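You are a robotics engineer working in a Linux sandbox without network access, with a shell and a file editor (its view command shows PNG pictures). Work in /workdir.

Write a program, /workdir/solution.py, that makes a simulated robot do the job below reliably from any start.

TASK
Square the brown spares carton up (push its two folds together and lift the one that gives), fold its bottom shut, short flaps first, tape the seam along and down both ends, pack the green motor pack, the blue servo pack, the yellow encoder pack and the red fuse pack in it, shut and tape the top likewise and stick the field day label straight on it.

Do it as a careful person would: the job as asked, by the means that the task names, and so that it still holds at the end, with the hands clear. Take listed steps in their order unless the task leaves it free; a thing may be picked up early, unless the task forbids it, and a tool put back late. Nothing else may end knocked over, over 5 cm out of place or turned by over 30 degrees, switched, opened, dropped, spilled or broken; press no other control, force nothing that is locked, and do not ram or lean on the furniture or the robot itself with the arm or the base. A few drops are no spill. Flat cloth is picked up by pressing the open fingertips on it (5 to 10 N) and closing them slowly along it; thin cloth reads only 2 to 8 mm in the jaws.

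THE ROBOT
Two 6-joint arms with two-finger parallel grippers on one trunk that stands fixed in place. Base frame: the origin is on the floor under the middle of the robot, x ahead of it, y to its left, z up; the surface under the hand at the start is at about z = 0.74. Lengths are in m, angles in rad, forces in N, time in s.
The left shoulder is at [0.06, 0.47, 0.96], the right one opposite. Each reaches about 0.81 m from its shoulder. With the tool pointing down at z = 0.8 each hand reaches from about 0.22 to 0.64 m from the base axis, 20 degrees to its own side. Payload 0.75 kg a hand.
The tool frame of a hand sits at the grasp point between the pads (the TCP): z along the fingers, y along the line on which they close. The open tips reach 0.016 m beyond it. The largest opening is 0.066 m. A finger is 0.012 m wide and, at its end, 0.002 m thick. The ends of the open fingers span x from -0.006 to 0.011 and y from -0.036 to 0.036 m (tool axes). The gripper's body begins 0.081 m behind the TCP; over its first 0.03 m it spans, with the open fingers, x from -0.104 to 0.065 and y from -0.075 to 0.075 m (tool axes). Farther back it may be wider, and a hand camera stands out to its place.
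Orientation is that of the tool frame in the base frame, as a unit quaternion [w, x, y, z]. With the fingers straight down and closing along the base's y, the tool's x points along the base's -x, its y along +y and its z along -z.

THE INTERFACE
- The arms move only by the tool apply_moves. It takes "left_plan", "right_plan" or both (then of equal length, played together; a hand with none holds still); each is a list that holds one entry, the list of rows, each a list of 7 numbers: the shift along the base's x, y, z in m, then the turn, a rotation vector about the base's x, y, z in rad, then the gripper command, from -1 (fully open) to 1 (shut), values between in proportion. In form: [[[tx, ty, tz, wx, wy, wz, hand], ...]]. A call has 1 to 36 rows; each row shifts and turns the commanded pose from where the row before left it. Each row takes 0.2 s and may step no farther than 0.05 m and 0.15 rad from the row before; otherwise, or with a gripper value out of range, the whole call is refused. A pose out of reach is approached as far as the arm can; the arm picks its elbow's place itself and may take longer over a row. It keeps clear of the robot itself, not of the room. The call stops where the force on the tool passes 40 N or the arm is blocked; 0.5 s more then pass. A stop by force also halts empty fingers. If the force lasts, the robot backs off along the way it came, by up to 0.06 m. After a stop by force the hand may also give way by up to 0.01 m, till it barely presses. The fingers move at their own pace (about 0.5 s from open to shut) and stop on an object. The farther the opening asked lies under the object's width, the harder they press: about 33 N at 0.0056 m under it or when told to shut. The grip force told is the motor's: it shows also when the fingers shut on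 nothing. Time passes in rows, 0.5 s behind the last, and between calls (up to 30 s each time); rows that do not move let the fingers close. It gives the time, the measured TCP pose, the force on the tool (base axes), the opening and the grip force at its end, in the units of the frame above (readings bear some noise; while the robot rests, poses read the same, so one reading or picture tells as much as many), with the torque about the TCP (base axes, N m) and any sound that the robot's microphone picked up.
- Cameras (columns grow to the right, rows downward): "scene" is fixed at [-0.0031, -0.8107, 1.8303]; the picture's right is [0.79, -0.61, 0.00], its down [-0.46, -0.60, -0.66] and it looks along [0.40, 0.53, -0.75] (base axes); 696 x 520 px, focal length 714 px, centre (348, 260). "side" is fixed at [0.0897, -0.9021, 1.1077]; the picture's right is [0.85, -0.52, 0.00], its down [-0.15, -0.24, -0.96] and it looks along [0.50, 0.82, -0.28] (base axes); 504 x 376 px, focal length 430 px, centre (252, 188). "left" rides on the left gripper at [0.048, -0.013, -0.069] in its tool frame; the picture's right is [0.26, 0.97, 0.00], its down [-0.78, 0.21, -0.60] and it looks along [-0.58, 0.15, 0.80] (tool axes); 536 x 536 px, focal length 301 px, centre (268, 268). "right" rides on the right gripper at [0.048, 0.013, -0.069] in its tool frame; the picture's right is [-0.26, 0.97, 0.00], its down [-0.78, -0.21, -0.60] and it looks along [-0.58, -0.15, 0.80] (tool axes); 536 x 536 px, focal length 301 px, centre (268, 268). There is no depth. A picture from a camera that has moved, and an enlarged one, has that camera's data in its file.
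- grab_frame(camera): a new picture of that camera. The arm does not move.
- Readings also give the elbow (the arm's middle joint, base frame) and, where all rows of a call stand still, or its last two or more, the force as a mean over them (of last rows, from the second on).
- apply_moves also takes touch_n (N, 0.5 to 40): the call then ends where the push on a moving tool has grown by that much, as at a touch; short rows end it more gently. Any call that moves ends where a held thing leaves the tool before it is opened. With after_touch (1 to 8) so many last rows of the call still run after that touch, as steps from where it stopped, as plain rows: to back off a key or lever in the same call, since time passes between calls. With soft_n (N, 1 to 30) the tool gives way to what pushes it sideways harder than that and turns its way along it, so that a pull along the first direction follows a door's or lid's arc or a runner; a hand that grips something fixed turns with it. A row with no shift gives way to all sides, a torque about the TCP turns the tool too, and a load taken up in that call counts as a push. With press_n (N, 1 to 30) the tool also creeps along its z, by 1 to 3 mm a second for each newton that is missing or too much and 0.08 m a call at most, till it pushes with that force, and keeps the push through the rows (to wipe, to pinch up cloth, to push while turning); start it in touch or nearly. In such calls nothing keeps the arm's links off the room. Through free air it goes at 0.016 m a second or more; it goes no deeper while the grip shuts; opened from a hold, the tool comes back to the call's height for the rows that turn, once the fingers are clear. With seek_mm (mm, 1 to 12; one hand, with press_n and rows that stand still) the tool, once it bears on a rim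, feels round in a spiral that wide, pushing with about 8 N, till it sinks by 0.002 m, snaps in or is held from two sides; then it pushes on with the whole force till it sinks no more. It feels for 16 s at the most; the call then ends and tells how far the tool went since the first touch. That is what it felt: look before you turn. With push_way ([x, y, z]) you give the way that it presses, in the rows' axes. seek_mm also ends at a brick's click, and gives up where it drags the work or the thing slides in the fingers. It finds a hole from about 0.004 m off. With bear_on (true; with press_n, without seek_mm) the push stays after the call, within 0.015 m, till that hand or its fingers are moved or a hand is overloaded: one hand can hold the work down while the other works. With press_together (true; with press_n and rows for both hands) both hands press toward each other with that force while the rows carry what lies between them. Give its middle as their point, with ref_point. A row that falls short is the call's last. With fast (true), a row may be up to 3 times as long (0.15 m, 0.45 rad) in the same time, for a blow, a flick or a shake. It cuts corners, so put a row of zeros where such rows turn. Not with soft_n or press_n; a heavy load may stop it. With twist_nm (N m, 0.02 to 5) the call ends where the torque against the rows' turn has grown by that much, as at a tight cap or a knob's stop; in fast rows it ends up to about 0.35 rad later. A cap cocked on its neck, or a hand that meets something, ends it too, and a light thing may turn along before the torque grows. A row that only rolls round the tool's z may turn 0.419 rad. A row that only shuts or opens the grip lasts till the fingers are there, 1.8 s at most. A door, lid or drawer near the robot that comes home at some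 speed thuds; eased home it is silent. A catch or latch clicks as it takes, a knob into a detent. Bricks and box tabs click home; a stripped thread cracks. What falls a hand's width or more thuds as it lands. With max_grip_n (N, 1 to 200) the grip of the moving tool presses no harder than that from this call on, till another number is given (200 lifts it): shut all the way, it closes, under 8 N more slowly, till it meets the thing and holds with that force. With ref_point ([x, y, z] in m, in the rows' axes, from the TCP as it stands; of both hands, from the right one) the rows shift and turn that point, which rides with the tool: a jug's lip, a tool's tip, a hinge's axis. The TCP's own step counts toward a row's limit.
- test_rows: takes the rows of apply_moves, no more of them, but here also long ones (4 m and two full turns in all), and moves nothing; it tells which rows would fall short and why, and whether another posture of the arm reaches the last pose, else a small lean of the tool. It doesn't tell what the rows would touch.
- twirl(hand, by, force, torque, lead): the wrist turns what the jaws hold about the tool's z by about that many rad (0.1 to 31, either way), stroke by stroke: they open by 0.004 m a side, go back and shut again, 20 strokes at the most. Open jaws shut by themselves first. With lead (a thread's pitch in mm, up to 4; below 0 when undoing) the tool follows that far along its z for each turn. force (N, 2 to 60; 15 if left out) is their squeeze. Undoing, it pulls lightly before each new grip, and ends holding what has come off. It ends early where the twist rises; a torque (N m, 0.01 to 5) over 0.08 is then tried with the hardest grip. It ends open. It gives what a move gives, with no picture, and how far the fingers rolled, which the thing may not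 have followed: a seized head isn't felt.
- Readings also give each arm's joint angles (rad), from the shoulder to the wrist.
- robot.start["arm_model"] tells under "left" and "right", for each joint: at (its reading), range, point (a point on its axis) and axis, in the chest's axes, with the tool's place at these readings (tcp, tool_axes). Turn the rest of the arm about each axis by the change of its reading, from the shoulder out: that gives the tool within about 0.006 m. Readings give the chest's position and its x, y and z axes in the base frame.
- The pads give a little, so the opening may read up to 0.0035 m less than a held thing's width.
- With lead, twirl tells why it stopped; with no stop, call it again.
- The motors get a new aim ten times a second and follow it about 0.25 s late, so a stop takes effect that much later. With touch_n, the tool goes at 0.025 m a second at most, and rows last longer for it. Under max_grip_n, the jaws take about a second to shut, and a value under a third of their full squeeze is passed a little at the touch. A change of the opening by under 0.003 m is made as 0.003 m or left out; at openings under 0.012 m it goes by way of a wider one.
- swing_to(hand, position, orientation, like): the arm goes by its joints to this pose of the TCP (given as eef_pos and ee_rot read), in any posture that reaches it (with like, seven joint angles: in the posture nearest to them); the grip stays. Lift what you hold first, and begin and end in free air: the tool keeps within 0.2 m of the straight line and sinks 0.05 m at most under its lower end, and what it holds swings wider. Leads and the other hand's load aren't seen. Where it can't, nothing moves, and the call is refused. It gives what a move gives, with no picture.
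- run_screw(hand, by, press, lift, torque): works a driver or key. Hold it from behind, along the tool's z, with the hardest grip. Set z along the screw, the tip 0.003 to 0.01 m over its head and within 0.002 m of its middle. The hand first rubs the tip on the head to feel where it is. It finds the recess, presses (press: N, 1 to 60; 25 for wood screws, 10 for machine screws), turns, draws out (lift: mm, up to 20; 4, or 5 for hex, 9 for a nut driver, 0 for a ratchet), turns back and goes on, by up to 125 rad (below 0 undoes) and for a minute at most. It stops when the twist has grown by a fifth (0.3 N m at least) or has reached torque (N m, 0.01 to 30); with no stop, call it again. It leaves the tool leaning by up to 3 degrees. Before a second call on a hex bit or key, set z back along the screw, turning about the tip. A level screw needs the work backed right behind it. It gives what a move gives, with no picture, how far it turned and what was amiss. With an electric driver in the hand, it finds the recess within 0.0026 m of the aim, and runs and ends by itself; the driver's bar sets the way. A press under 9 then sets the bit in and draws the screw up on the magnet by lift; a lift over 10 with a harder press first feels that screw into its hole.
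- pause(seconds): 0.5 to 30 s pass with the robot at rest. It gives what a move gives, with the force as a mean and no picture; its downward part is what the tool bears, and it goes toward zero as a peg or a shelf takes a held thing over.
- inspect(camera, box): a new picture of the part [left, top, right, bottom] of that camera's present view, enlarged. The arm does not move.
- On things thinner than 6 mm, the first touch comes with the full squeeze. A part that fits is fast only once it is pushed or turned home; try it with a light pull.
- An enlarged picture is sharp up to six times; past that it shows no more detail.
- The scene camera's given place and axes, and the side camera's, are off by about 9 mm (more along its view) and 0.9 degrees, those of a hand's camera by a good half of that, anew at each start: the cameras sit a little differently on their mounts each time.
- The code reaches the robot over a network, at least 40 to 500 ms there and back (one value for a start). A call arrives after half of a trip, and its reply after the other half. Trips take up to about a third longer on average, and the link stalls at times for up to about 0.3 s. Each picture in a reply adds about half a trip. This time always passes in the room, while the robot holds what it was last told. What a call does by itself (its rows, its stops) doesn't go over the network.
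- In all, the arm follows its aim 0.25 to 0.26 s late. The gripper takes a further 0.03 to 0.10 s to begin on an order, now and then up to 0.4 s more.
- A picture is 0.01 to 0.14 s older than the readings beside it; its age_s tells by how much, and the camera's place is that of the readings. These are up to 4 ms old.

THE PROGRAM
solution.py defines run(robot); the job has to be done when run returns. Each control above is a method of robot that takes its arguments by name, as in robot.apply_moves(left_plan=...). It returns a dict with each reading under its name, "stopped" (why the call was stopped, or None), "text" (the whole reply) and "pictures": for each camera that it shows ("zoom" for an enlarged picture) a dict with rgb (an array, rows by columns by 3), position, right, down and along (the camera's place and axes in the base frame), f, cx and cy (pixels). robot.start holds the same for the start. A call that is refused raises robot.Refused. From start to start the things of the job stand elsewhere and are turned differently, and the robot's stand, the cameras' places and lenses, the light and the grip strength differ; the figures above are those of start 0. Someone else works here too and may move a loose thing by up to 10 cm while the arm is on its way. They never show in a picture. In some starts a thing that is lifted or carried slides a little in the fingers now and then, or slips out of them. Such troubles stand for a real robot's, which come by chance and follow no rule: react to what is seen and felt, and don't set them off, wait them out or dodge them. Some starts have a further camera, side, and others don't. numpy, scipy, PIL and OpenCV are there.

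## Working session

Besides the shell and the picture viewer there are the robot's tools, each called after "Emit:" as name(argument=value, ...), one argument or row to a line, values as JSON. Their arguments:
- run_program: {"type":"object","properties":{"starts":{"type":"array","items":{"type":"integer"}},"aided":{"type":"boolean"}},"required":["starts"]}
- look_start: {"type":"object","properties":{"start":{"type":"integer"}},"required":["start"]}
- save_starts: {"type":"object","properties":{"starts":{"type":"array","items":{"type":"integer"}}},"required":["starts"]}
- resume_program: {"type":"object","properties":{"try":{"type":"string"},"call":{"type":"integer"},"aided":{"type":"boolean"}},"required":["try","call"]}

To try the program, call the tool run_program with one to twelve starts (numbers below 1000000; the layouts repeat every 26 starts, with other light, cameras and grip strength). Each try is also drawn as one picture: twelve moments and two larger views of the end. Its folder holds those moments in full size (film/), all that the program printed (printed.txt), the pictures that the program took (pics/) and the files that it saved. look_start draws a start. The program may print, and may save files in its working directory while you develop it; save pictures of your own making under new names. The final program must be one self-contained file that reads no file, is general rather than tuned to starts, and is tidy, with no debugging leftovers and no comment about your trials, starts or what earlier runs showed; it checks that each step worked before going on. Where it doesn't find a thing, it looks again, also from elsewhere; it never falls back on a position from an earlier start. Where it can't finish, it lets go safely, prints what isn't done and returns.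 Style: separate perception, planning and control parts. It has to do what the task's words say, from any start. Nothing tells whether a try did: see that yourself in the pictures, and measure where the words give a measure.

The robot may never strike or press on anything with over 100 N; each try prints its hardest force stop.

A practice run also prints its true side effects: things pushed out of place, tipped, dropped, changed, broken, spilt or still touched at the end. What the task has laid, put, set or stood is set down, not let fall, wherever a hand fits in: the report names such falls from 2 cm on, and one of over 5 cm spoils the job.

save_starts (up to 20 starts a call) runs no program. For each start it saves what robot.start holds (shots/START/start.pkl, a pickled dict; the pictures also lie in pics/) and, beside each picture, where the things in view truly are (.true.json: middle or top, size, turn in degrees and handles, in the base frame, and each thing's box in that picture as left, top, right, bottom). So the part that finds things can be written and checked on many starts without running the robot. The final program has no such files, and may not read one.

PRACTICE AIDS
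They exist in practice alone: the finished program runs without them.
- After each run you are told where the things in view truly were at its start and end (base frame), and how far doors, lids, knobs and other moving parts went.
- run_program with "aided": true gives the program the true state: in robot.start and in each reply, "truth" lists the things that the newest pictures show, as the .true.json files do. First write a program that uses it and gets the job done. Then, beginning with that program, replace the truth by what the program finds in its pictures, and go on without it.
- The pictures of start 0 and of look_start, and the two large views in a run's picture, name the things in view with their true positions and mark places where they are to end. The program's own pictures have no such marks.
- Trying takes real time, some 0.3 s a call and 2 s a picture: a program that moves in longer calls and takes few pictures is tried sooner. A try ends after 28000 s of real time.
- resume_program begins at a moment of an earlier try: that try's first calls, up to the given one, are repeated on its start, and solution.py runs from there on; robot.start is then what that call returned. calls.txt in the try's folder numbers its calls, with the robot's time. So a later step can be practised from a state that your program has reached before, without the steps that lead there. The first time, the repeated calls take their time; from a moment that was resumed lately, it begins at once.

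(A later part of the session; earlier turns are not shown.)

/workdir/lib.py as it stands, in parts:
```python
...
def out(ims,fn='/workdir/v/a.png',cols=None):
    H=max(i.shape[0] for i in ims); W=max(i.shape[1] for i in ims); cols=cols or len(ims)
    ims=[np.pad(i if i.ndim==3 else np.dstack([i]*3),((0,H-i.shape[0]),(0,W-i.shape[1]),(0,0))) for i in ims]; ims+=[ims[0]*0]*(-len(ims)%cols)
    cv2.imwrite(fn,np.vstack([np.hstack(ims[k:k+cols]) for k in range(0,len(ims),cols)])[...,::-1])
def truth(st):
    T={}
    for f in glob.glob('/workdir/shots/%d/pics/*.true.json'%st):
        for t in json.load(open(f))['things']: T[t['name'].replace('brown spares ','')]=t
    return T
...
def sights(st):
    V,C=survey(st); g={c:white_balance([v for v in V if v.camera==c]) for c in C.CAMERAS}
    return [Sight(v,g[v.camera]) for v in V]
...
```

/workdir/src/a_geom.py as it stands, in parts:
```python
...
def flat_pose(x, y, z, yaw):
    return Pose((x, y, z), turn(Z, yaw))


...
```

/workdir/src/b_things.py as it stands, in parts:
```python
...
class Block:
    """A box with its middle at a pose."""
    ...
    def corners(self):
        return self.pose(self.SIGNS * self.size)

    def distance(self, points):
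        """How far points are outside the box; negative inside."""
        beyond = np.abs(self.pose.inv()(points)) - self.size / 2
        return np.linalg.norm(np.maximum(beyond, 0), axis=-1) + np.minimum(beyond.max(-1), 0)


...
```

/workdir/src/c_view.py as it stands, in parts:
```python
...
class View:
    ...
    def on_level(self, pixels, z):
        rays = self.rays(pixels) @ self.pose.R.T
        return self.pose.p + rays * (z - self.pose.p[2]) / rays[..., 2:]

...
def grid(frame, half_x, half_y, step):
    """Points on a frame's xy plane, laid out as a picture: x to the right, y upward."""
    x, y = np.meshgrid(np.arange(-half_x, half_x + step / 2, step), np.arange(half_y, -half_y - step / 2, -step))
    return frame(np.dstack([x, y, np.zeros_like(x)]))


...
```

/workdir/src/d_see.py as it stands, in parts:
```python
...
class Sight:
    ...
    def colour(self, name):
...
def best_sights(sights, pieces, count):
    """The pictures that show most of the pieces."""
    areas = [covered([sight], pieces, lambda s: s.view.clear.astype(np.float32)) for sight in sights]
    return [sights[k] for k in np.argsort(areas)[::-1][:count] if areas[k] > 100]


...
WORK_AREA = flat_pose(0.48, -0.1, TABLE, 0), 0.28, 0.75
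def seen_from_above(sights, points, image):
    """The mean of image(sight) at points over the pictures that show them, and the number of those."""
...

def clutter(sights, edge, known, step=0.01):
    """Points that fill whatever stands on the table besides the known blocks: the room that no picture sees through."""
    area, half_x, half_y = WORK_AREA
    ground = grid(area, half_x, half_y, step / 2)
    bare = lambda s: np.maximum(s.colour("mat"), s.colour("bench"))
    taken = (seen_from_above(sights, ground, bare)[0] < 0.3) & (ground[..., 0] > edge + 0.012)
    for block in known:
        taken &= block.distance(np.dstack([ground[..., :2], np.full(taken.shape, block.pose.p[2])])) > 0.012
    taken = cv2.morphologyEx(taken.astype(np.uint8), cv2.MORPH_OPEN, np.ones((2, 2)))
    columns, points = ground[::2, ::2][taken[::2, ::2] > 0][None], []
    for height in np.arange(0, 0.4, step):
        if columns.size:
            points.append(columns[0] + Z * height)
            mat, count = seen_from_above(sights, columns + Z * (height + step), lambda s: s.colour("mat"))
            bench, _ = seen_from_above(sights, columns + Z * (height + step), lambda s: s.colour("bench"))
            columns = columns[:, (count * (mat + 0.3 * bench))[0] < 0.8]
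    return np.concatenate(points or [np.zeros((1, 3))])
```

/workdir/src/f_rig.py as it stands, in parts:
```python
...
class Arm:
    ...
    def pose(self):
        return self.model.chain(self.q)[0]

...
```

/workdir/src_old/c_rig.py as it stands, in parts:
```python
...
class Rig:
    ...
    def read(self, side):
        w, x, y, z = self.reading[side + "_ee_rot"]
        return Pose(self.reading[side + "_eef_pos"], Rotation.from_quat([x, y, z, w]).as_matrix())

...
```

```bash
cd /workdir; for f in e30 e31 e32 e33 e34 e36 e37 e38; do echo "#### $f"; cat exp/$f.py; done; cat lib.py; cat dry.py; cat t10.py t13.py
```

```text
#### e30
def run(robot):
    tap,rig=begin(robot,'045:210'); a=rig['right']; B=box(tap); t=B.R[:,1]; TOP=0.179; END=0.1135; r=0.012
    g=(grasp(31,-0.037).inv()*Pose((0.005,-0.002,0.001),turn(Y,rad(6)))).inv()
    def P(s,h,al=85,F=(0,0,0)):
        p=B((0,s,TOP+h)); G=gun(p,al,t); return (G*g).pushing(Z*4.5,G((0.025,0.005,0))).pushing(np.array(F,float),p)
    def heard(): return [l.split('heard: ')[1].split(';')[0] for l in open('log.txt').readlines()[-4:] if 'heard' in l]
    def st(tag,pic=True):
        G=a.pose*g.inv(); r=B.inv()(G(ROLLER)); print(tag,'s %.0f h %.0f lat %.0f al %.1f roll %.1f'%(r[1]*1000,(r[2]-TOP)*1000,r[0]*1000,math.degrees(math.atan2(-G.R[2,0],-G.R[:,0]@t)),math.degrees(G.R[2,2])),end=' '); gunstate(tap,g)
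        if pic: snap(tap,tag,'scene',G(ROLLER)+Z*0.03,0.4)
        print('   ',heard(),a.q.round(2),tap.truth['carton inside']['top'],tap.truth['carton inside']['yaw'])
    A=60
    rig.go({'right':P(-END-r-0.015,-0.055,A)},speed=0.06); rig.settle(['right']); st('off',False)
    rig.go({'right':[P(-END-r,-0.055,A),P(-END-r,-0.055,A,F=t*5)]},speed=0.03)
    rig.go({'right':[P(-END-r,-0.015,A,F=t*5),P(-END-r,0.0,A,F=t*2+Z*2),P(-END-r+0.004,0.02,A,F=Z*2)]},speed=0.03); st('up',False)
    rig.go({'right':[P(-END+0.015,0.02,A,F=t*1),P(-END+0.018,r,A,F=-Z*8)]},speed=0.03); st('corner',False)
    rig.go({'right':P(-0.05,r,A,F=-Z*8)},speed=0.04); st('top')
    L=lambda z,s=0.05: at(lean(bearing(t)-rad(38),rad(62)),TIP,B((0.058,s,TOP+z)))
    rig.go({'left':rig['left'].aim.slack().shifted(Z*0.03+t*0.01)},speed=0.06)
    rig.go({'left':L(0.035)},jaws={'left':0.0}); rig.go({'left':[L(0.006),L(0.003).pushing(-Z*14)]},speed=0.05); show(rig)
    rig.go({'right':P(0.04,r,45,F=-Z*8)},speed=0.04); st('mid')
    rig.go({'right':P(0.098,r,30,F=-Z*8)},speed=0.04); st('end'); print(tap.n)
#### e31
def run(robot):
    tap,rig=begin(robot,'046:231'); a=rig['right']; B=box(tap); t=B.R[:,1]; TOP=0.179; END=0.1135; r=0.012
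    g=(grasp(31,-0.037).inv()*Pose((0.005,-0.002,0.001),turn(Y,rad(6)))).inv()
    def P(s,h,al=85,F=(0,0,0)):
        p=B((0,s,TOP+h)); G=gun(p,al,t); return (G*g).pushing(Z*4.5,G((0.025,0.005,0))).pushing(np.array(F,float),p)
    def heard(): return [l.split('heard: ')[1].split(';')[0] for l in open('log.txt').readlines()[-4:] if 'heard' in l]
    def st(tag,pic=True):
        G=a.pose*g.inv(); r=B.inv()(G(ROLLER)); print(tag,'s %.0f h %.0f lat %.0f al %.1f roll %.1f'%(r[1]*1000,(r[2]-TOP)*1000,r[0]*1000,math.degrees(math.atan2(-G.R[2,0],-G.R[:,0]@t)),math.degrees(G.R[2,2])),end=' '); gunstate(tap,g)
        if pic: snap(tap,tag,'scene',G(ROLLER)+Z*0.03,0.4)
        print('   ',heard(),a.q.round(2),tap.truth['carton inside']['top'],tap.truth['carton inside']['yaw'])
    A=25
    rig.go({'right':[P(0.108,r,A,F=-Z*4),P(END+0.003,r-0.001,A,F=-Z*1),P(END+r+0.008,0.004,A),P(END+r+0.008,-0.008,A)]},speed=0.02); st('round',False)
    rig.settle(['right'],tries=1); st('settled',False)
    rig.go({'right':P(END+r,-0.008,A,F=-t*4)},speed=0.02); st('in',False)
    rig.go({'right':P(END+r,-0.05,A,F=-t*4)},speed=0.02); st('50')
    for al in (35,45,55):
        rig.go({'right':P(END+r,-0.05-(al-25)*0.0002,al,F=-t*3)},speed=0.02,spin=0.2); st('al%d'%al,False)
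    rig.go({'right':P(END+r+0.01,-0.065,55)},speed=0.02); st('pull',False)
    rig.go({'right':P(END+r+0.025,-0.05,55)},speed=0.03); st('away')
    save(tap,'l',cview(tap,'left').rgb); print(tap.n)
#### e32
def run(robot):
    tap,rig=begin(robot,'048:252'); a=rig['right']; B=box(tap); t=B.R[:,1]; TOP=0.179; END=0.1135; r=0.012
    g=(grasp(31,-0.037).inv()*Pose((0.005,-0.002,0.001),turn(Y,rad(6)))).inv()
    def P(s,h,al=85,F=(0,0,0)):
        p=B((0,s,TOP+h)); G=gun(p,al,t); return (G*g).pushing(Z*4.5,G((0.025,0.005,0))).pushing(np.array(F,float),p)
    def heard(): return [l.split('heard: ')[1].split(';')[0] for l in open('log.txt').readlines()[-4:] if 'heard' in l]
    def st(tag,pic=True):
        G=a.pose*g.inv(); r=B.inv()(G(ROLLER)); print(tag,'s %.0f h %.0f lat %.0f al %.1f roll %.1f'%(r[1]*1000,(r[2]-TOP)*1000,r[0]*1000,math.degrees(math.atan2(-G.R[2,0],-G.R[:,0]@t)),math.degrees(G.R[2,2])),end=' '); gunstate(tap,g)
        if pic: snap(tap,tag,'scene',G(ROLLER)+Z*0.03,0.4)
        print('   ',heard(),a.q.round(2),tap.truth['carton inside']['top'],tap.truth['carton inside']['yaw'])
    rig.go({'right':[P(END+0.04,0.03,55),P(0.05,0.07,60),P(-0.15,0.05,60)]},speed=0.12)
    rig.go({'left':rig['left'].aim.slack().shifted(Z*0.05+t*0.03)},speed=0.06)
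    G=flat_pose(0.544,-0.566,0.769,rad(10)); W=lambda dz,k=1: (G*g).shifted(Z*dz).pushing(Z*4.5*k,G((0.025,0.005,dz)))
    rig.swing({'right':[W(0.2),W(0)]},spin=0.4); rig.go({'right':W(0.025)}); rig.settle(['right']); gunstate(tap,g,'over')
    rig.go({'right':[W(0),W(-0.002,0)]},speed=0.03); gunstate(tap,g,'down'); rig.set_jaws({'right':0.055}); rig.go({'right':[W(0.03,0).shifted(-G.R[:,0]*0.015),W(0.22,0)]},speed=0.1); gunstate(tap,g,'off'); print(tap.truth['red tape gun'])
    V=at(lean(bearing(t),rad(50)),TIP,B((0,END+0.10,TOP+0.02)))
    rig.set_jaws({'left':0.066}); rig.swing({'left':V.shifted(Z*0.03)}); save(tap,'far',cview(tap,'left').rgb); print(tap.n)
    B=box(tap); c0=B((0,0,0.115)); c1=vec(0.43,-0.17,0.74+0.0055+0.173-0.115); best=[]
    for r0 in (-180,-90,0,90):
        for roll in (180,-180):
            for y1 in (15,30):
                print(r0,roll,y1,[round(rig[s].model.rate([fork(s,c0+Z*0.15,B.yaw,rad(r0),0.03)]+carry_path(s,c0,B.yaw,c1,rad(y1),rad(r0),rad(roll),0.91,7)+[fork(s,c1+Z*0.15,rad(y1),rad(r0+roll),0.03)])[0],1) for s in SIDES],end='; ')
#### e33
def run(robot):
    tap,rig=begin(robot,'049:268'); B=box(tap); dry=robot.start.get('dry')
    def st(tag):
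        tap.grab_frame(camera='scene'); T=tap.truth['carton inside']; print(tag,flaps(tap,'top'),T['top'],T['yaw'],T.get('tilt'),rig['left'].q.round(2),rig['right'].q.round(2),tap.n)
    c0=B((0,0,0.095)); c1=vec(0.43,-0.19,0.74+0.179-0.095); best=None
    for y1 in (10,20,30):
      for roll in (180,-180):
        opts={s:max((round(rig[s].model.rate([fork(s,c0+Z*0.15,B.yaw,rad(r0),0.03)]+carry_path(s,c0,B.yaw,c1,rad(y1),rad(r0),rad(roll),0.89,7)+[fork(s,c1+Z*0.15,rad(y1),rad(r0+roll),0.03)])[0],1),r0) for r0 in (-20,0,20,160,180,200)) for s in SIDES}
        print(y1,roll,opts); m=min(o[0] for o in opts.values())
        if best is None or m>best[0]: best=m,y1,roll,{s:rad(o[1]) for s,o in opts.items()}
    m,y1,roll,r0=best; y1=rad(y1); roll=rad(roll)
    P={s:[fork(s,c0+Z*0.17,B.yaw,r0[s],0.04),fork(s,c0,B.yaw,r0[s],0.025)]+carry_path(s,c0,B.yaw,c1-Z*0.002,y1,r0[s],roll,0.89,7) for s in SIDES}
    rig.set_jaws({s:0.045 for s in SIDES}); rig.go({s:rig[s].aim.shifted(Z*max(0,1.05-rig[s].aim.p[2])) for s in SIDES})
    rig.swing(P); st('over')
    rig.go({s:P[s][1] for s in SIDES}); rig.settle(SIDES)
    rig.go({s:[fork(s,c0,B.yaw,r0[s],0.003),P[s][2]] for s in SIDES},speed=0.05); snap(tap,'clamp','scene',c0,0.8)
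    rig.go({s:P[s][3:8] for s in SIDES},speed=0.06,spin=0.4); st('half'); snap(tap,'half','scene',c0,0.8)
    rig.go({s:P[s][8:-1] for s in SIDES},speed=0.06,spin=0.4); st('turned'); snap(tap,'turned','scene',c0,0.8)
    rig.go({s:P[s][-1] for s in SIDES},speed=0.04); st('down')
    rig.go({s:[fork(s,c1,y1,r0[s]+roll,0.025),fork(s,c1+Z*0.17,y1,r0[s]+roll,0.04)] for s in SIDES},speed=0.1); st('off'); snap(tap,'off','scene',c0,0.8)
    for k,t in tap.truth.items():
        if k.startswith('carton'): print(k,{a:b for a,b in t.items() if a in('centre','pivot','now','axis','top','yaw','tilt')})
#### e34
def run(robot):
    tap,rig=begin(robot,'050:287'); dry=robot.start.get('dry'); B=bst(tap,'start'); W=flat_pose(0.425,-0.18,0.74,rad(30))
    dcarry(rig,B,W); B=bst(tap,'moved'); B=W if dry else B
    ex,ey=B.R[:,0],B.R[:,1]; H=0.103
    def out(s,th,r=0.056,dz=0,F=0,da=0):
        t=rad(th); k=SG[s]; R=lean(bearing(ey*SG[s]),rad(45 if s=='left' else 25))
        return at(R,TIP,B((k*(0.077+r*math.sin(t)-0.005*math.cos(t)-da),0.07,H+r*math.cos(t)+0.002*math.sin(t)+dz))).pushing(F*(k*ex*math.cos(t)-Z*math.sin(t)))
    arc=lambda s,a,b: [out(s,t,F=6*min(1,t/53)) for t in np.linspace(a,b,5)[1:]]
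    rig.go({s:rig[s].aim.shifted(Z*0.05) for s in SIDES},jaws={s:0 for s in SIDES})
    print([rig[s].model.rate([out(s,0,dz=0.06,da=0.015)]+arc(s,0,105))[0] for s in SIDES])
    rig.swing({s:[out(s,0,dz=0.06,da=0.015)]+arc(s,0,105) for s in SIDES}); show(rig); print([rig[s].q for s in SIDES])
    rig.go({s:out(s,0,da=0.015) for s in SIDES}); bst(tap,'in'); snap(tap,'in','scene',B((0,0,0.15)),0.6)
    a=0
    for b in (45,80,108):
        rig.go({s:arc(s,a,b) for s in SIDES},speed=0.05); bst(tap,str(b)); a=b
    snap(tap,'out','scene',B((0,0,0.15)),0.6); show(rig)
    rig.go({s:[out(s,70),out(s,40),out(s,40,dz=0.08)] for s in SIDES},speed=0.08); bst(tap,'free'); snap(tap,'free','scene',B((0,0,0.15)),0.6)
    home={'left':at(lean(rad(150),rad(15)),TIP,(0.36,0.27,0.93)),'right':at(lean(rad(-150),rad(15)),TIP,(0.33,-0.3,1.0))}
    rig.go({'right':home['right'].turned(turn(Z,rad(40)))}); rig.go({'left':home['left']})
    B=W if dry else bst(tap,'b'); t=B.R[:,1]
    for n,a,s,z,off,tilt in (('green motor pack',0.029,0,0.007,0.005,0),('yellow encoder pack',-0.029,0.025,0.007,0.012,0),('red fuse pack',0.029,0,0.047,0.005,0)):
        tap.grab_frame(camera='scene'); Hs=flat_pose(0.37,0.035,0.74+SIZE[n][2]/2,rad(210))
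        dpick(rig,'left',n,ppose(tap,n),pgrip(n)); dplace(rig,'left',n,Hs,pgrip(n)); rig.go({'left':home['left']}); tap.grab_frame(camera='scene'); print(tap.truth[n]['centre'],tap.truth[n]['yaw'])
        g=pgrip(n,off,rad(8)); dpick(rig,'right',n,Hs if dry else ppose(tap,n),g,0.2); B=W if dry else bst(tap,'up')
        x=0 if z>0.02 else rad(10)*np.sign(a); P=Pose(B((a,s,z+SIZE[n][2]/2+abs(x)*SIZE[n][1]/2)),B.R@turn(Y,-x)@turn(Z,rad(-90)))
        G=P*g; print('lean',B.R.T@-G.R[:,2])
        dplace(rig,'right',n,P,g,0.2,back=0); bst(tap,'put'); rig.go({'right':home['right'].turned(turn(Z,rad(40)))}); snap(tap,n[:3],'scene',B((0,0,0.1)),0.45); print(B.inv()(ppose(tap,n).p),tap.truth[n]['yaw'],n in tap.fresh)
    print(tap.n)
#### e36
def run(robot):
    tap,rig=begin(robot,'051:385'); dry=robot.start.get('dry'); B=flat_pose(0.41,-0.189,0.74,rad(26)).shifted(SH)
    home={'left':at(lean(rad(150),rad(15)),TIP,(0.36,0.27,0.93)),'right':at(lean(rad(-150),rad(15)),TIP,(0.33,-0.3,1.0)).turned(turn(Z,rad(40)))}
    tap.truth['blue servo pack']=dict(centre=[0.478,0.376,0.757],yaw=-173)
    for n,a,s,z,off,yaw in (('blue servo pack',-0.029,-0.04,0.007,-0.016,-90),('red fuse pack',0.029,0,0.047,0,180)):
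        Hs=flat_pose(0.37,0.035,0.74+SIZE[n][2]/2,rad(210))
        dpick(rig,'left',n,ppose(tap,n).shifted(SH),pgrip(n)); dplace(rig,'left',n,Hs,pgrip(n)); rig.go({'left':home['left']})
        g=pgrip(n,off,rad(8)); dpick(rig,'right',n,Hs,g,0.2)
        x=0 if z>0.02 else rad(10)*np.sign(a); P=Pose(B((a,s,z+SIZE[n][2]/2+abs(x)*SIZE[n][1]/2)),B.R@turn(Y,-x)@turn(Z,rad(yaw)))
        dplace(rig,'right',n,P,g,0.2,back=0); bst(tap,'put'); print(B.inv()(ppose(tap,n).p+SH),tap.truth[n]['yaw'],n in tap.fresh)
    rig.go({'right':home['right']}); snap(tap,'packed','scene',B((0,0,0.1)),0.45); H=0.099
    arc=lambda s: [short(B,H,s,t,r=0.036+0.02*max(0,1-t/40),F=8*min(1,max(t,0)/53)) for t in np.linspace(-15,150,12)]
    rig.set_jaws({s:0.02 for s in SIDES}); rig.swing({s:[short(B,H,s,-20,0.056,0.08)]+arc(s) for s in SIDES})
    rig.go({s:arc(s)[0] for s in SIDES}); rig.go({s:arc(s)[1:] for s in SIDES},speed=0.04); rig.pause(10); bst(tap,'150'); show(rig)
    rig.go({s:[short(B,H,s,100),short(B,H,s,55),short(B,H,s,55,dz=0.05)] for s in SIDES},speed=0.08); B2=bst(tap,'free'); H=0.103
    arc=lambda s,a,b: [long(B,H,s,t,F=6*min(1,max(0,(t+50)/80))) for t in np.linspace(a,b,5)[1:]]
    rig.set_jaws({s:0 for s in SIDES}); rig.swing({s:[long(B,H,s,-65,dz=0.06,da=0.012)]+arc(s,-65,90) for s in SIDES})
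    rig.go({s:long(B,H,s,-65,da=0.012) for s in SIDES}); a=-65
    for b in (-10,20,45,90):
        rig.go({s:arc(s,a,b) for s in SIDES},speed=0.05); bst(tap,str(b)); show(rig); a=b
        if b==45 and not dry and tap.truth['carton front top flap']['now']<15: return
    rig.pause(8); snap(tap,'long','scene',B((0,0,0.1)),0.5)
    rig.go({s:[long(B,H,s,70),long(B,H,s,30),long(B,H,s,30,dz=0.05)] for s in SIDES},speed=0.08); bst(tap,'free'); snap(tap,'free','scene',B((0,0,0.1)),0.5)
#### e37
def run(robot):
    tap,rig=begin(robot,'049:268'); dry=robot.start.get('dry'); a=rig['left']; t=tap.truth['field day label']; print(t,tap.truth.get('label feeder'))
    L=flat_pose(*t['centre'],rad(t['yaw']+90)).shifted(SH); u=L.R[:,0]
    for k in (1,-1): print(k,a.model.rate([(L*lgrip(20,k)).shifted(-u*0.05+Z*0.1),L*lgrip(20,k)]))
    G=L*lgrip(20,-1); z=G.R[:,2]
    def st(tag,c=None):
        snap(tap,tag,'side',a.pose(vec(0,0,0.04)),0.22); save(tap,tag,cview(tap,'left').rgb); t=tap.truth['field day label']; print(tag,t['centre'],t['yaw'],t.get('tilt'),t['size'],a.gap,tap.last['left_finger_force'],tap.n)
    rig.set_jaws({'left':0.03}); rig.swing({'left':at(lean(rad(150),rad(30)),TIP,(0.42,0.15,1.0))}); rig.swing({'left':[G.shifted(-u*0.05+Z*0.15),G]}); rig.go({'left':G.shifted(-u*0.04)}); rig.settle(['left']); st('near')
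    rig.go({'left':G},speed=0.04); rig.settle(['left']); st('at'); rig.set_jaws({'left':0}); st('shut')
    rig.go({'left':G.shifted(-u*0.03+Z*0.015)},speed=0.02); st('pull')
    rig.go({'left':G.shifted(-u*0.08+Z*0.06)},speed=0.03); st('off')
#### e38
def run(robot):
    tap,rig=begin(robot,'054:292'); dry=robot.start.get('dry'); a=rig['left']; B=box(tap).shifted(SH); t=B.R[:,1]; TOP=0.179; A=-0.032
    L=B*flat_pose(A,0,TOP,rad(-90)); u=L.R[:,0]
    def H(pitch,h,back=0):
        p=rad(pitch); return at(L.R@axes_zx(vec(math.cos(p),0,-math.sin(p)),-Y),TIP,L((0.0465-math.sqrt(0.075**2-min(h,0.05)**2)-back,0,h)))
    def st(tag):
        snap(tap,tag,'side',L.p+Z*0.02,0.2); t=tap.truth['field day label']; print(tag,(L.inv()(np.array(t['centre'])+SH)*1000).round(),t['yaw'],t.get('tilt'),t['foot_top_z'],a.q.round(2),tap.n)
    for p in (25,35,45): print(p,a.model.rate([H(p,0.09),H(p,0.003)]))
    rig.go({'left':a.aim.shifted(Z*0.15-X*0.04)}); rig.swing({'left':[H(35,0.09),H(35,0.003)]},spin=0.4); rig.go({'left':H(35,0.055)},speed=0.05); rig.settle(['left']); st('over')
    rig.go({'left':H(35,0.03)},speed=0.03); st('30')
    rig.go({'left':H(35,0.004)},speed=0.03); st('4')
    Rr=lambda x,h,F=0: at(lean(bearing(-t),rad(25)),TIP,L((x,0,h))).pushing(-Z*F)
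    rig.set_jaws({'right':0.03}); rig.swing({'right':[Rr(0.03,0.06),Rr(0,0)]}); rig.go({'right':[Rr(0.031,0.015),Rr(0.031,0,8)]},speed=0.04); st('press')
    rig.go({'right':[Rr(0.031,0.012),Rr(0.005,0.012),Rr(0.005,0,8)]},speed=0.04)
    rig.set_jaws({'left':0.008}); st('open'); rig.go({'left':H(35,0.006,0.02)},speed=0.02); st('back'); rig.go({'left':[H(35,0.015,0.05),H(35,0.06,0.09)]},speed=0.04); st('away')
    rig.go({'right':[Rr(0.005,0.015),Rr(-0.033,0.02),Rr(-0.033,0,8),Rr(-0.033,0.02),Rr(0.03,0.1)]},speed=0.04); st('done'); save(tap,'top',cview(tap,'right').rgb)
import glob,re
for f in sorted(glob.glob('/workdir/src/[a-y]_*.py')): exec(open(f).read())
def gridded(im,hx,hy,step,every=0.01,c=(0,0)):
    im=im.copy()
    for x in np.arange(math.ceil((c[0]-hx)/every)*every,c[0]+hx,every):
        u=int(round((x-c[0]+hx)/step)); cv2.line(im,(u,0),(u,8),(255,255,0),1); cv2.putText(im,'%d'%round(x*1000),(u-10,20),0,0.33,(255,255,0))
        for y in np.arange(math.ceil((c[1]-hy)/every)*every,c[1]+hy,every):
            v=int(round((hy-y+c[1])/step)); im[max(v-1,0):v+1,max(u-1,0):u+1]=(255,255,0); cv2.putText(im,'%d'%round(y*1000),(0,v+3),0,0.33,(255,255,0))
    return im
def out(ims,fn='/workdir/v/a.png',cols=None):
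    H=max(i.shape[0] for i in ims); W=max(i.shape[1] for i in ims); cols=cols or len(ims)
    ims=[np.pad(i if i.ndim==3 else np.dstack([i]*3),((0,H-i.shape[0]),(0,W-i.shape[1]),(0,0))) for i in ims]; ims+=[ims[0]*0]*(-len(ims)%cols)
    cv2.imwrite(fn,np.vstack([np.hstack(ims[k:k+cols]) for k in range(0,len(ims),cols)])[...,::-1])
def truth(st):
    T={}
    for f in glob.glob('/workdir/shots/%d/pics/*.true.json'%st):
        for t in json.load(open(f))['things']: T[t['name'].replace('brown spares ','')]=t
    return T
def start(st): return pickle.load(open('/workdir/shots/%d/start.pkl'%st,'rb'))
from types import SimpleNamespace as NS
SV=[0,2,3,5,8,9,11,12,13,17,20,24]
def survey(st,cal=True):
    S=pickle.load(open('/workdir/runs/056_start%d/shots.pkl'%st,'rb')); s=start(st)
    V=[View(x['pic'],x['camera'],NS(read=x['read'],reported=Pose(*x['reported']),gap=0.066) if x['read'] is not None else None) for x in S]
    C=Calibration({h:Arm(h,s).model for h in SIDES})
    if cal:
        C.errors=pickle.load(open('/workdir/cal/e%d.pkl'%st,'rb'))
        for v in V: C.place(v)
    return V,C
def flat_truth(st):
    T=truth(st)['carton inside']; y=rad(T['yaw']); R=turn(Z,y)
    return Pose(vec(T['top'][0],T['top'][1],0.74)+R@vec(0.075,0.045,0)+SH,R)
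def pack_truth(st,n):
    t=truth(st).get(n)
    return None if t is None else flat_pose(*t['centre'],rad(t['yaw'])).shifted(SH)
def vis(v,P):
    u=v.project(P); ok=(u>2).all(-1)&(u<np.array(v.rgb.shape[1::-1])-3).all(-1)&(v.pose.inv()(P)[...,2]>0.02); ui=u[ok].round().astype(int); ok2=v.clear[ui[:,1],ui[:,0]]>0
    return v.rgb[ui[ok2,1],ui[ok2,0]].astype(float)

def sights(st):
    V,C=survey(st); g={c:white_balance([v for v in V if v.camera==c]) for c in C.CAMERAS}
    return [Sight(v,g[v.camera]) for v in V]
def draw(im,v,pieces,col=(255,0,255)):
    for p in pieces:
        if (v.pose.inv()(p)[:,2]>0.01).all(): cv2.polylines(im,[cv2.convexHull((v.project(p)*16).astype(np.int32))],True,col,1,cv2.LINE_AA,4)
    return im
"""dry.py START|RUNDIR:CALL : runs solution.py against a kinematics-only stand-in."""
import sys,os,pickle,json,glob,runpy,io,contextlib,traceback
import numpy as np
from scipy.spatial.transform import Rotation
G=runpy.run_path('/workdir/solution.py')
class Fake:
    class Refused(Exception): pass
    def __init__(s,arg):
        if ':' in arg:
            d,n=arg.split(':'); d=glob.glob('/workdir/runs/%s*'%d)[0]; st=int(d.split('start')[1].split('_')[0])%26
            s.start=pickle.load(open('/workdir/shots/%d/start.pkl'%st,'rb')); T={}
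            for l in open(d+'/recs.jsonl'):
                r=json.loads(l)
                if r['n']>int(n): break
                s.start.update(r['read'])
                for t in r['truth'] or []: T[t['name']]=t
        else:
            st=int(arg); s.start=pickle.load(open('/workdir/shots/%d/start.pkl'%st,'rb')); T={}
            for f in glob.glob('/workdir/shots/%d/pics/*.true.json'%st):
                for t in json.load(open(f))['things']: T[t['name']]=t
        s.start['truth']=list(T.values()); s.start['dry']=True; s.r=dict(s.start)
        s.m={h:G['ArmModel'](s.start['arm_model'][h],np.array(s.start['chest position'])) for h in ('left','right')}
    def _set(s,h,P,q):
        x,y,z,w=Rotation.from_matrix(P.R).as_quat(); s.r[h+'_eef_pos']=list(P.p); s.r[h+'_ee_rot']=[w,x,y,z]
        s.r[h+'_joint angles']=list(np.insert(q,2,0))
    def apply_moves(s,**k):
        s.r=dict(s.r)
        for h in s.m:
            if h+'_plan' not in k: continue
            w,x,y,z=s.r[h+'_ee_rot']; P=G['Pose'](s.r[h+'_eef_pos'],Rotation.from_quat([x,y,z,w]).as_matrix())
            q=np.delete(s.r[h+'_joint angles'],2)
            for row in k[h+'_plan'][0]:
                assert np.linalg.norm(row[:3])<=0.05 and np.linalg.norm(row[3:6])<=0.15,row
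                P=G['Pose'](P.p+row[:3],G['from_rotvec'](row[3:6])@P.R); q2=s.m[h].follow([P],q)[0]
                if np.abs(q2-q).max()>0.5: print('!! jump',h,q.round(2),q2.round(2),file=sys.stderr)
                q=q2; s.r[h+'_finger_gap']=(1-row[6])*0.033
            s._set(h,P,q)
        s.r['time_s']+=0.5+0.2*len(next(v for a,v in k.items() if a.endswith('_plan'))[0])
        return s.r
    def swing_to(s,hand,position,orientation,like=None):
        s.r=dict(s.r); w,x,y,z=orientation; s._set(hand,G['Pose'](position,Rotation.from_quat([x,y,z,w]).as_matrix()),np.delete(like,2)); return s.r
    def pause(s,**k): return s.r
    def grab_frame(s,camera): return {'pictures':{camera:s.start['pictures'][camera]},'stopped':None}
    def inspect(s,camera,box): return {'pictures':{'zoom':s.start['pictures'][camera]},'stopped':None}
os.makedirs('/tmp/dry',exist_ok=True); os.chdir('/tmp/dry')
f=Fake(sys.argv[1]); buf=io.StringIO()
try:
    with contextlib.redirect_stdout(buf if len(sys.argv)<3 else sys.stdout): G['run'](f)
    print('dry ok, t=%.0f'%f.r['time_s'])
except Exception:
    print(buf.getvalue()[-400:]); print(''.join(l for l in traceback.format_exc().splitlines(True) if not l.strip().startswith(('~','^')))[-1200:])
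exec(open('lib.py').read())
import time,sys
GT={0:None}
for st in ([int(a) for a in sys.argv[1:]] or SV):
    S=sights(st); T=truth(st); t=time.time(); o=''; R={}
    for n in SIZE:
        b=R[n.split()[0]]=find_pack(S,n.split()[0]); P=pack_truth(st,n)
        o+=' %s:'%n[0]+('None' if b is None else 'nt' if P is None else '%d,%d,%d%s'%(*(1000*(b.pose.p-P.p)[:2]).round(),round(math.degrees(wrap(b.pose.yaw-P.yaw,math.pi))),'' if np.allclose(b.size,SIZE[n]) else 'TUMBLED'))
    t1=time.time()-t
    F=R['flat']=find_flat_carton(S); P=flat_truth(st)*Pose((-0.075,0,0)); o+=' c:'+('None' if F is None else '%d,%d,%.1f (%.2f %.2f)'%(*(1000*(F.p-P.p)[:2]).round(),math.degrees(wrap(F.yaw-P.yaw)),slit_light(S,F),slit_light(S,F*flat_pose(0.15,0,0,math.pi))))
    L=R['label']=find_label(S); tt=T['field day label']; o+=' l:'+('None' if L is None else '%d,%d,%.1f'%(*(1000*(L.p-tt['centre']-SH)[:2]).round(),math.degrees(wrap(L.yaw-rad(tt['yaw']+90)))))
    G=R['gun']=find_gun(S); o+=' g:'+('None' if G is None else '%.3f,%.3f,%.1f'%(*(G.p-SH)[:2],math.degrees(wrap(G.yaw))))
    print(st,'%.0f/%.0fs'%(t1,time.time()-t),o,flush=True)
    pickle.dump(R,open('cal/w%d.pkl'%st,'wb'))
exec(open('lib.py').read())
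ims=[]
for st in SV:
    S=sights(st); R=pickle.load(open('cal/w%d.pkl'%st,'rb')); edge=table_edge(S)
    K=[R[n] for n in PACKS]+gun_blocks(R['gun'])+[feeder_block(R['label']),Block(R['label'],LABEL),Block.spanning(R['flat'],(-.11,.26),(-.126,.126),(0,.012))]
    P=clutter(S,edge,K); R['edge']=edge; R['clutter']=P; pickle.dump(R,open('cal/w%d.pkl'%st,'wb'))
    step=0.003; F=flat_pose(0.48,-0.1,TABLE,rad(-90)); G=grid(F,0.78,0.3,step)
    im=np.dstack([seen_from_above(S,G,lambda s:s.view.rgb[...,k].astype(np.float32))[0] for k in range(3)]).astype(np.uint8).copy()
    px=lambda p:(np.c_[(F.inv()(p)[:,0]+.78),(.3-F.inv()(p)[:,1])]/step).round().astype(np.int32)
    for u,p in zip(px(P),P): h=p[2]-TABLE; cv2.circle(im,tuple(map(int,u)),1,(0,0,255) if h<0.025 else (0,255,0) if h<0.065 else (255,255,0) if h<0.12 else (255,0,0),-1)
    for b in K: cv2.polylines(im,[cv2.convexHull(px(b.corners()))],True,(255,0,255),1)
    cv2.polylines(im,[px(np.array([(edge,-1,0),(edge,1,0)]))],False,(255,255,255),1); cv2.putText(im,'%d %.3f'%(st,edge),(3,190),0,0.5,(255,255,0),2); ims.append(im)
out(ims,cols=3)
```

```bash
cd /workdir; python3 - <<'EOF'
import re
s=open('src/d_see.py').read()
old=s[s.index('def clutter('):]
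new='''def clutter(sights, edge, known, step=0.01):
    """Points that fill whatever stands on the table besides the known blocks: the room that no picture sees through."""
    area, half_x, half_y = WORK_AREA
    ground = grid(area, half_x, half_y, step / 2)
    bare = seen_from_above(sights, ground, lambda s: np.maximum(s.colour("mat"), s.colour("bench")))[0]
    taken = (bare < 0.3) & (ground[..., 0] > edge + 0.012)
    for block in known:
        taken &= block.distance(np.dstack([ground[..., :2], np.full(taken.shape, block.pose.p[2])])) > 0.012
    taken = cv2.morphologyEx(taken.astype(np.uint8), cv2.MORPH_OPEN, np.ones((2, 2)))

    def clear_through(sight):
        if "through" not in sight.known:
            pixels = np.dstack(np.meshgrid(*map(np.arange, sight.light.shape[::-1])))
            cells = (sight.view.on_level(pixels, TABLE) - ground[0, 0])[..., :2] * (1, -1) / (step / 2)
            behind = cv2.remap(bare, cells.astype(np.float32), None, cv2.INTER_NEAREST) > 0.5
            sight.known["through"] = sight.colour("mat") + np.float32(0.4) * sight.colour("bench") * behind
        return sight.known["through"]

    columns, points = ground[::2, ::2][taken[::2, ::2] > 0][None], []
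    for height in np.arange(0, 0.4, step):
        if columns.size:
            points.append(columns[0] + Z * height)
            through, count = seen_from_above(sights, columns + Z * (height + step), clear_through)
            columns = columns[:, (count * through)[0] < 0.8]
    return np.concatenate(points or [np.zeros((1, 3))])
'''
open('src/d_see.py','w').write(s.replace(old,new))
EOF
time python3 t13.py
```

```text
real	0m24.560s
user	0m24.516s
sys	0m1.038s
```

View /workdir/v/a.png

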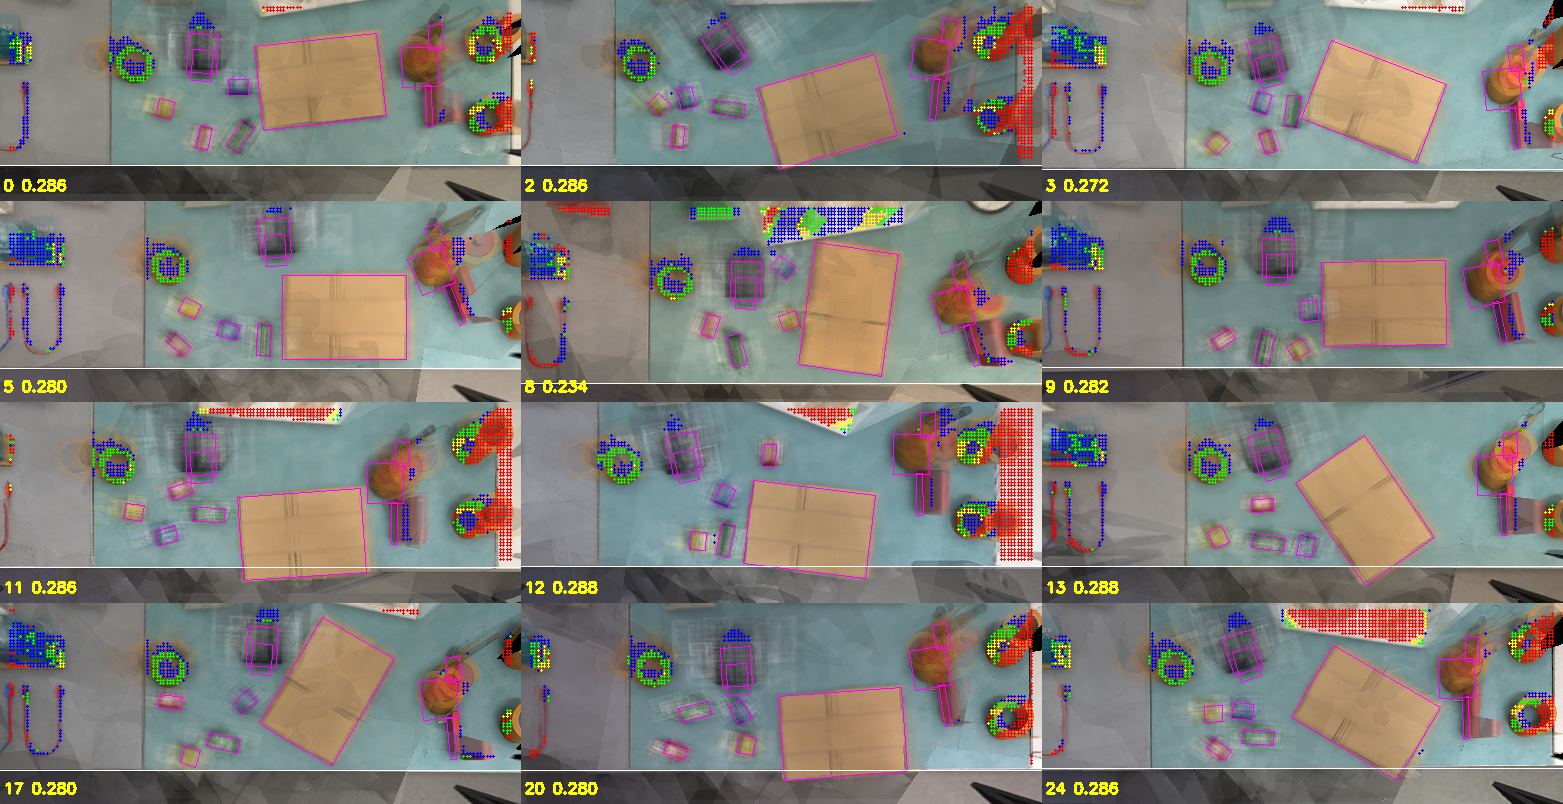

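```bash
cd /workdir; cat > t14.py <<'EOF'
exec(open('lib.py').read())
S=sights(8); print({k:(v['centre'],v['size'],v['yaw']) for k,v in truth(8).items() if 'carton' not in k and 'centre' in v})
B=[Block(flat_pose(0.72,-0.2,0.8,0),(0.1,0.3,0.12)).corners()]
ims=[]
for s in best_sights(S,B,4):
    ims+= [cv2.resize(s.view.rgb,(400,400))]
for s in best_sights(S,B,4):
    ims+= [cv2.resize((np.dstack([s.colour('bench'),s.colour('mat'),s.colour('white')])*255).astype(np.uint8),(400,400))]
out(ims,cols=4)
EOF
python3 t14.py
```

```text
{'green motor pack': ([0.329, 0.038, 0.76], [0.096, 0.042, 0.04], -167.0), 'blue servo pack': ([0.58, -0.101, 0.757], [0.062, 0.046, 0.034], 53.0), 'yellow encoder pack': ([0.421, -0.121, 0.759], [0.054, 0.048, 0.038], 109.0), 'red fuse pack': ([0.402, 0.117, 0.752], [0.066, 0.038, 0.024], 161.0), 'field day label': ([0.501, 0.013, 0.815], [0.062, 0.093, 0.0], -90.0), 'red tape gun': ([0.433, -0.629, 0.769], [0.307, 0.125, 0.058], 15.0)}
```

View /workdir/v/a.png

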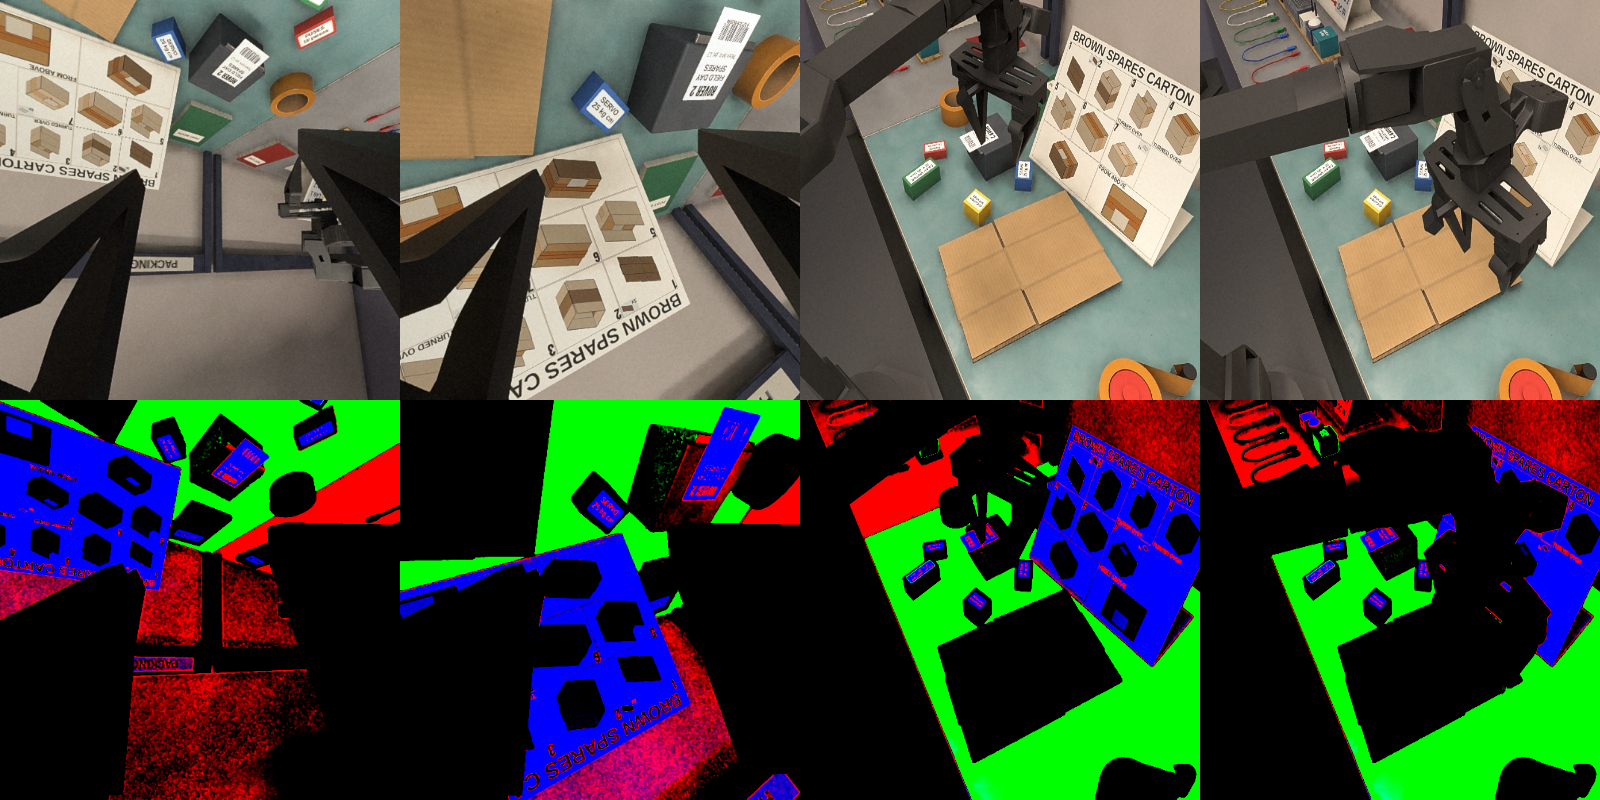

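```bash
cd /workdir; cat > t14.py <<'EOF'
exec(open('lib.py').read())
S=sights(8)
P=np.array([[(0.72,y,0.76) for y in np.arange(-0.4,-0.1,0.03)]])
for i,s in enumerate(S):
    m,c=seen_from_above([s],P,lambda s:s.colour('mat')); b,_=seen_from_above([s],P,lambda s:s.colour('bench'))
    if (m+b).max()>0.2: print(i,s.view.camera,s.view.pose.p.round(2),m.round(1),b.round(1))
EOF
python3 t14.py
```

```text
5 left [0.23 0.23 1.17] [[0.  0.  0.  0.6 0.2 0.6 0.  0.  0.  0.  0. ]] [[0. 0. 0. 0. 0. 0. 0. 0. 0. 0. 0.]]
7 left [0.31 0.18 1.16] [[0.  0.  0.  0.5 0.  0.6 0.  0.  0.  0.4 0.5]] [[0. 0. 0. 0. 0. 0. 0. 0. 0. 0. 0.]]
9 left [0.35 0.19 1.16] [[0.  0.  0.  0.6 0.5 0.5 0.  0.  0.  0.6 0.6]] [[0. 0. 0. 0. 0. 0. 0. 0. 0. 0. 0.]]
19 left [0.25 0.34 0.99] [[0.  0.  0.  0.  0.  0.  0.  0.  0.  0.2 0. ]] [[0.  0.  0.  0.  0.  0.  0.  0.  0.4 0.  1. ]]
23 left [0.48 0.47 1.07] [[0.  0.  0.6 0.7 0.  0.  0.  0.6 0.7 0.  0. ]] [[0. 0. 0. 0. 0. 0. 0. 0. 0. 0. 0.]]
```

```bash
cd /workdir; python3 - <<'EOF'
s=open('src/d_see.py').read()
s=s.replace('''sight.known["through"] = sight.colour("mat") + np.float32(0.4) * sight.colour("bench") * behind''','''sight.known["through"] = (sight.colour("mat") > 0.85) + np.float32(0.3) * sight.colour("bench") * behind''')
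open('src/d_see.py','w').write(s)
EOF
python3 t13.py; python3 -c "
import cv2;a=cv2.imread('/workdir/v/a.png');cv2.imwrite('/workdir/v/a.png',a[200:600,520:])"
```

```text
(no output)
```

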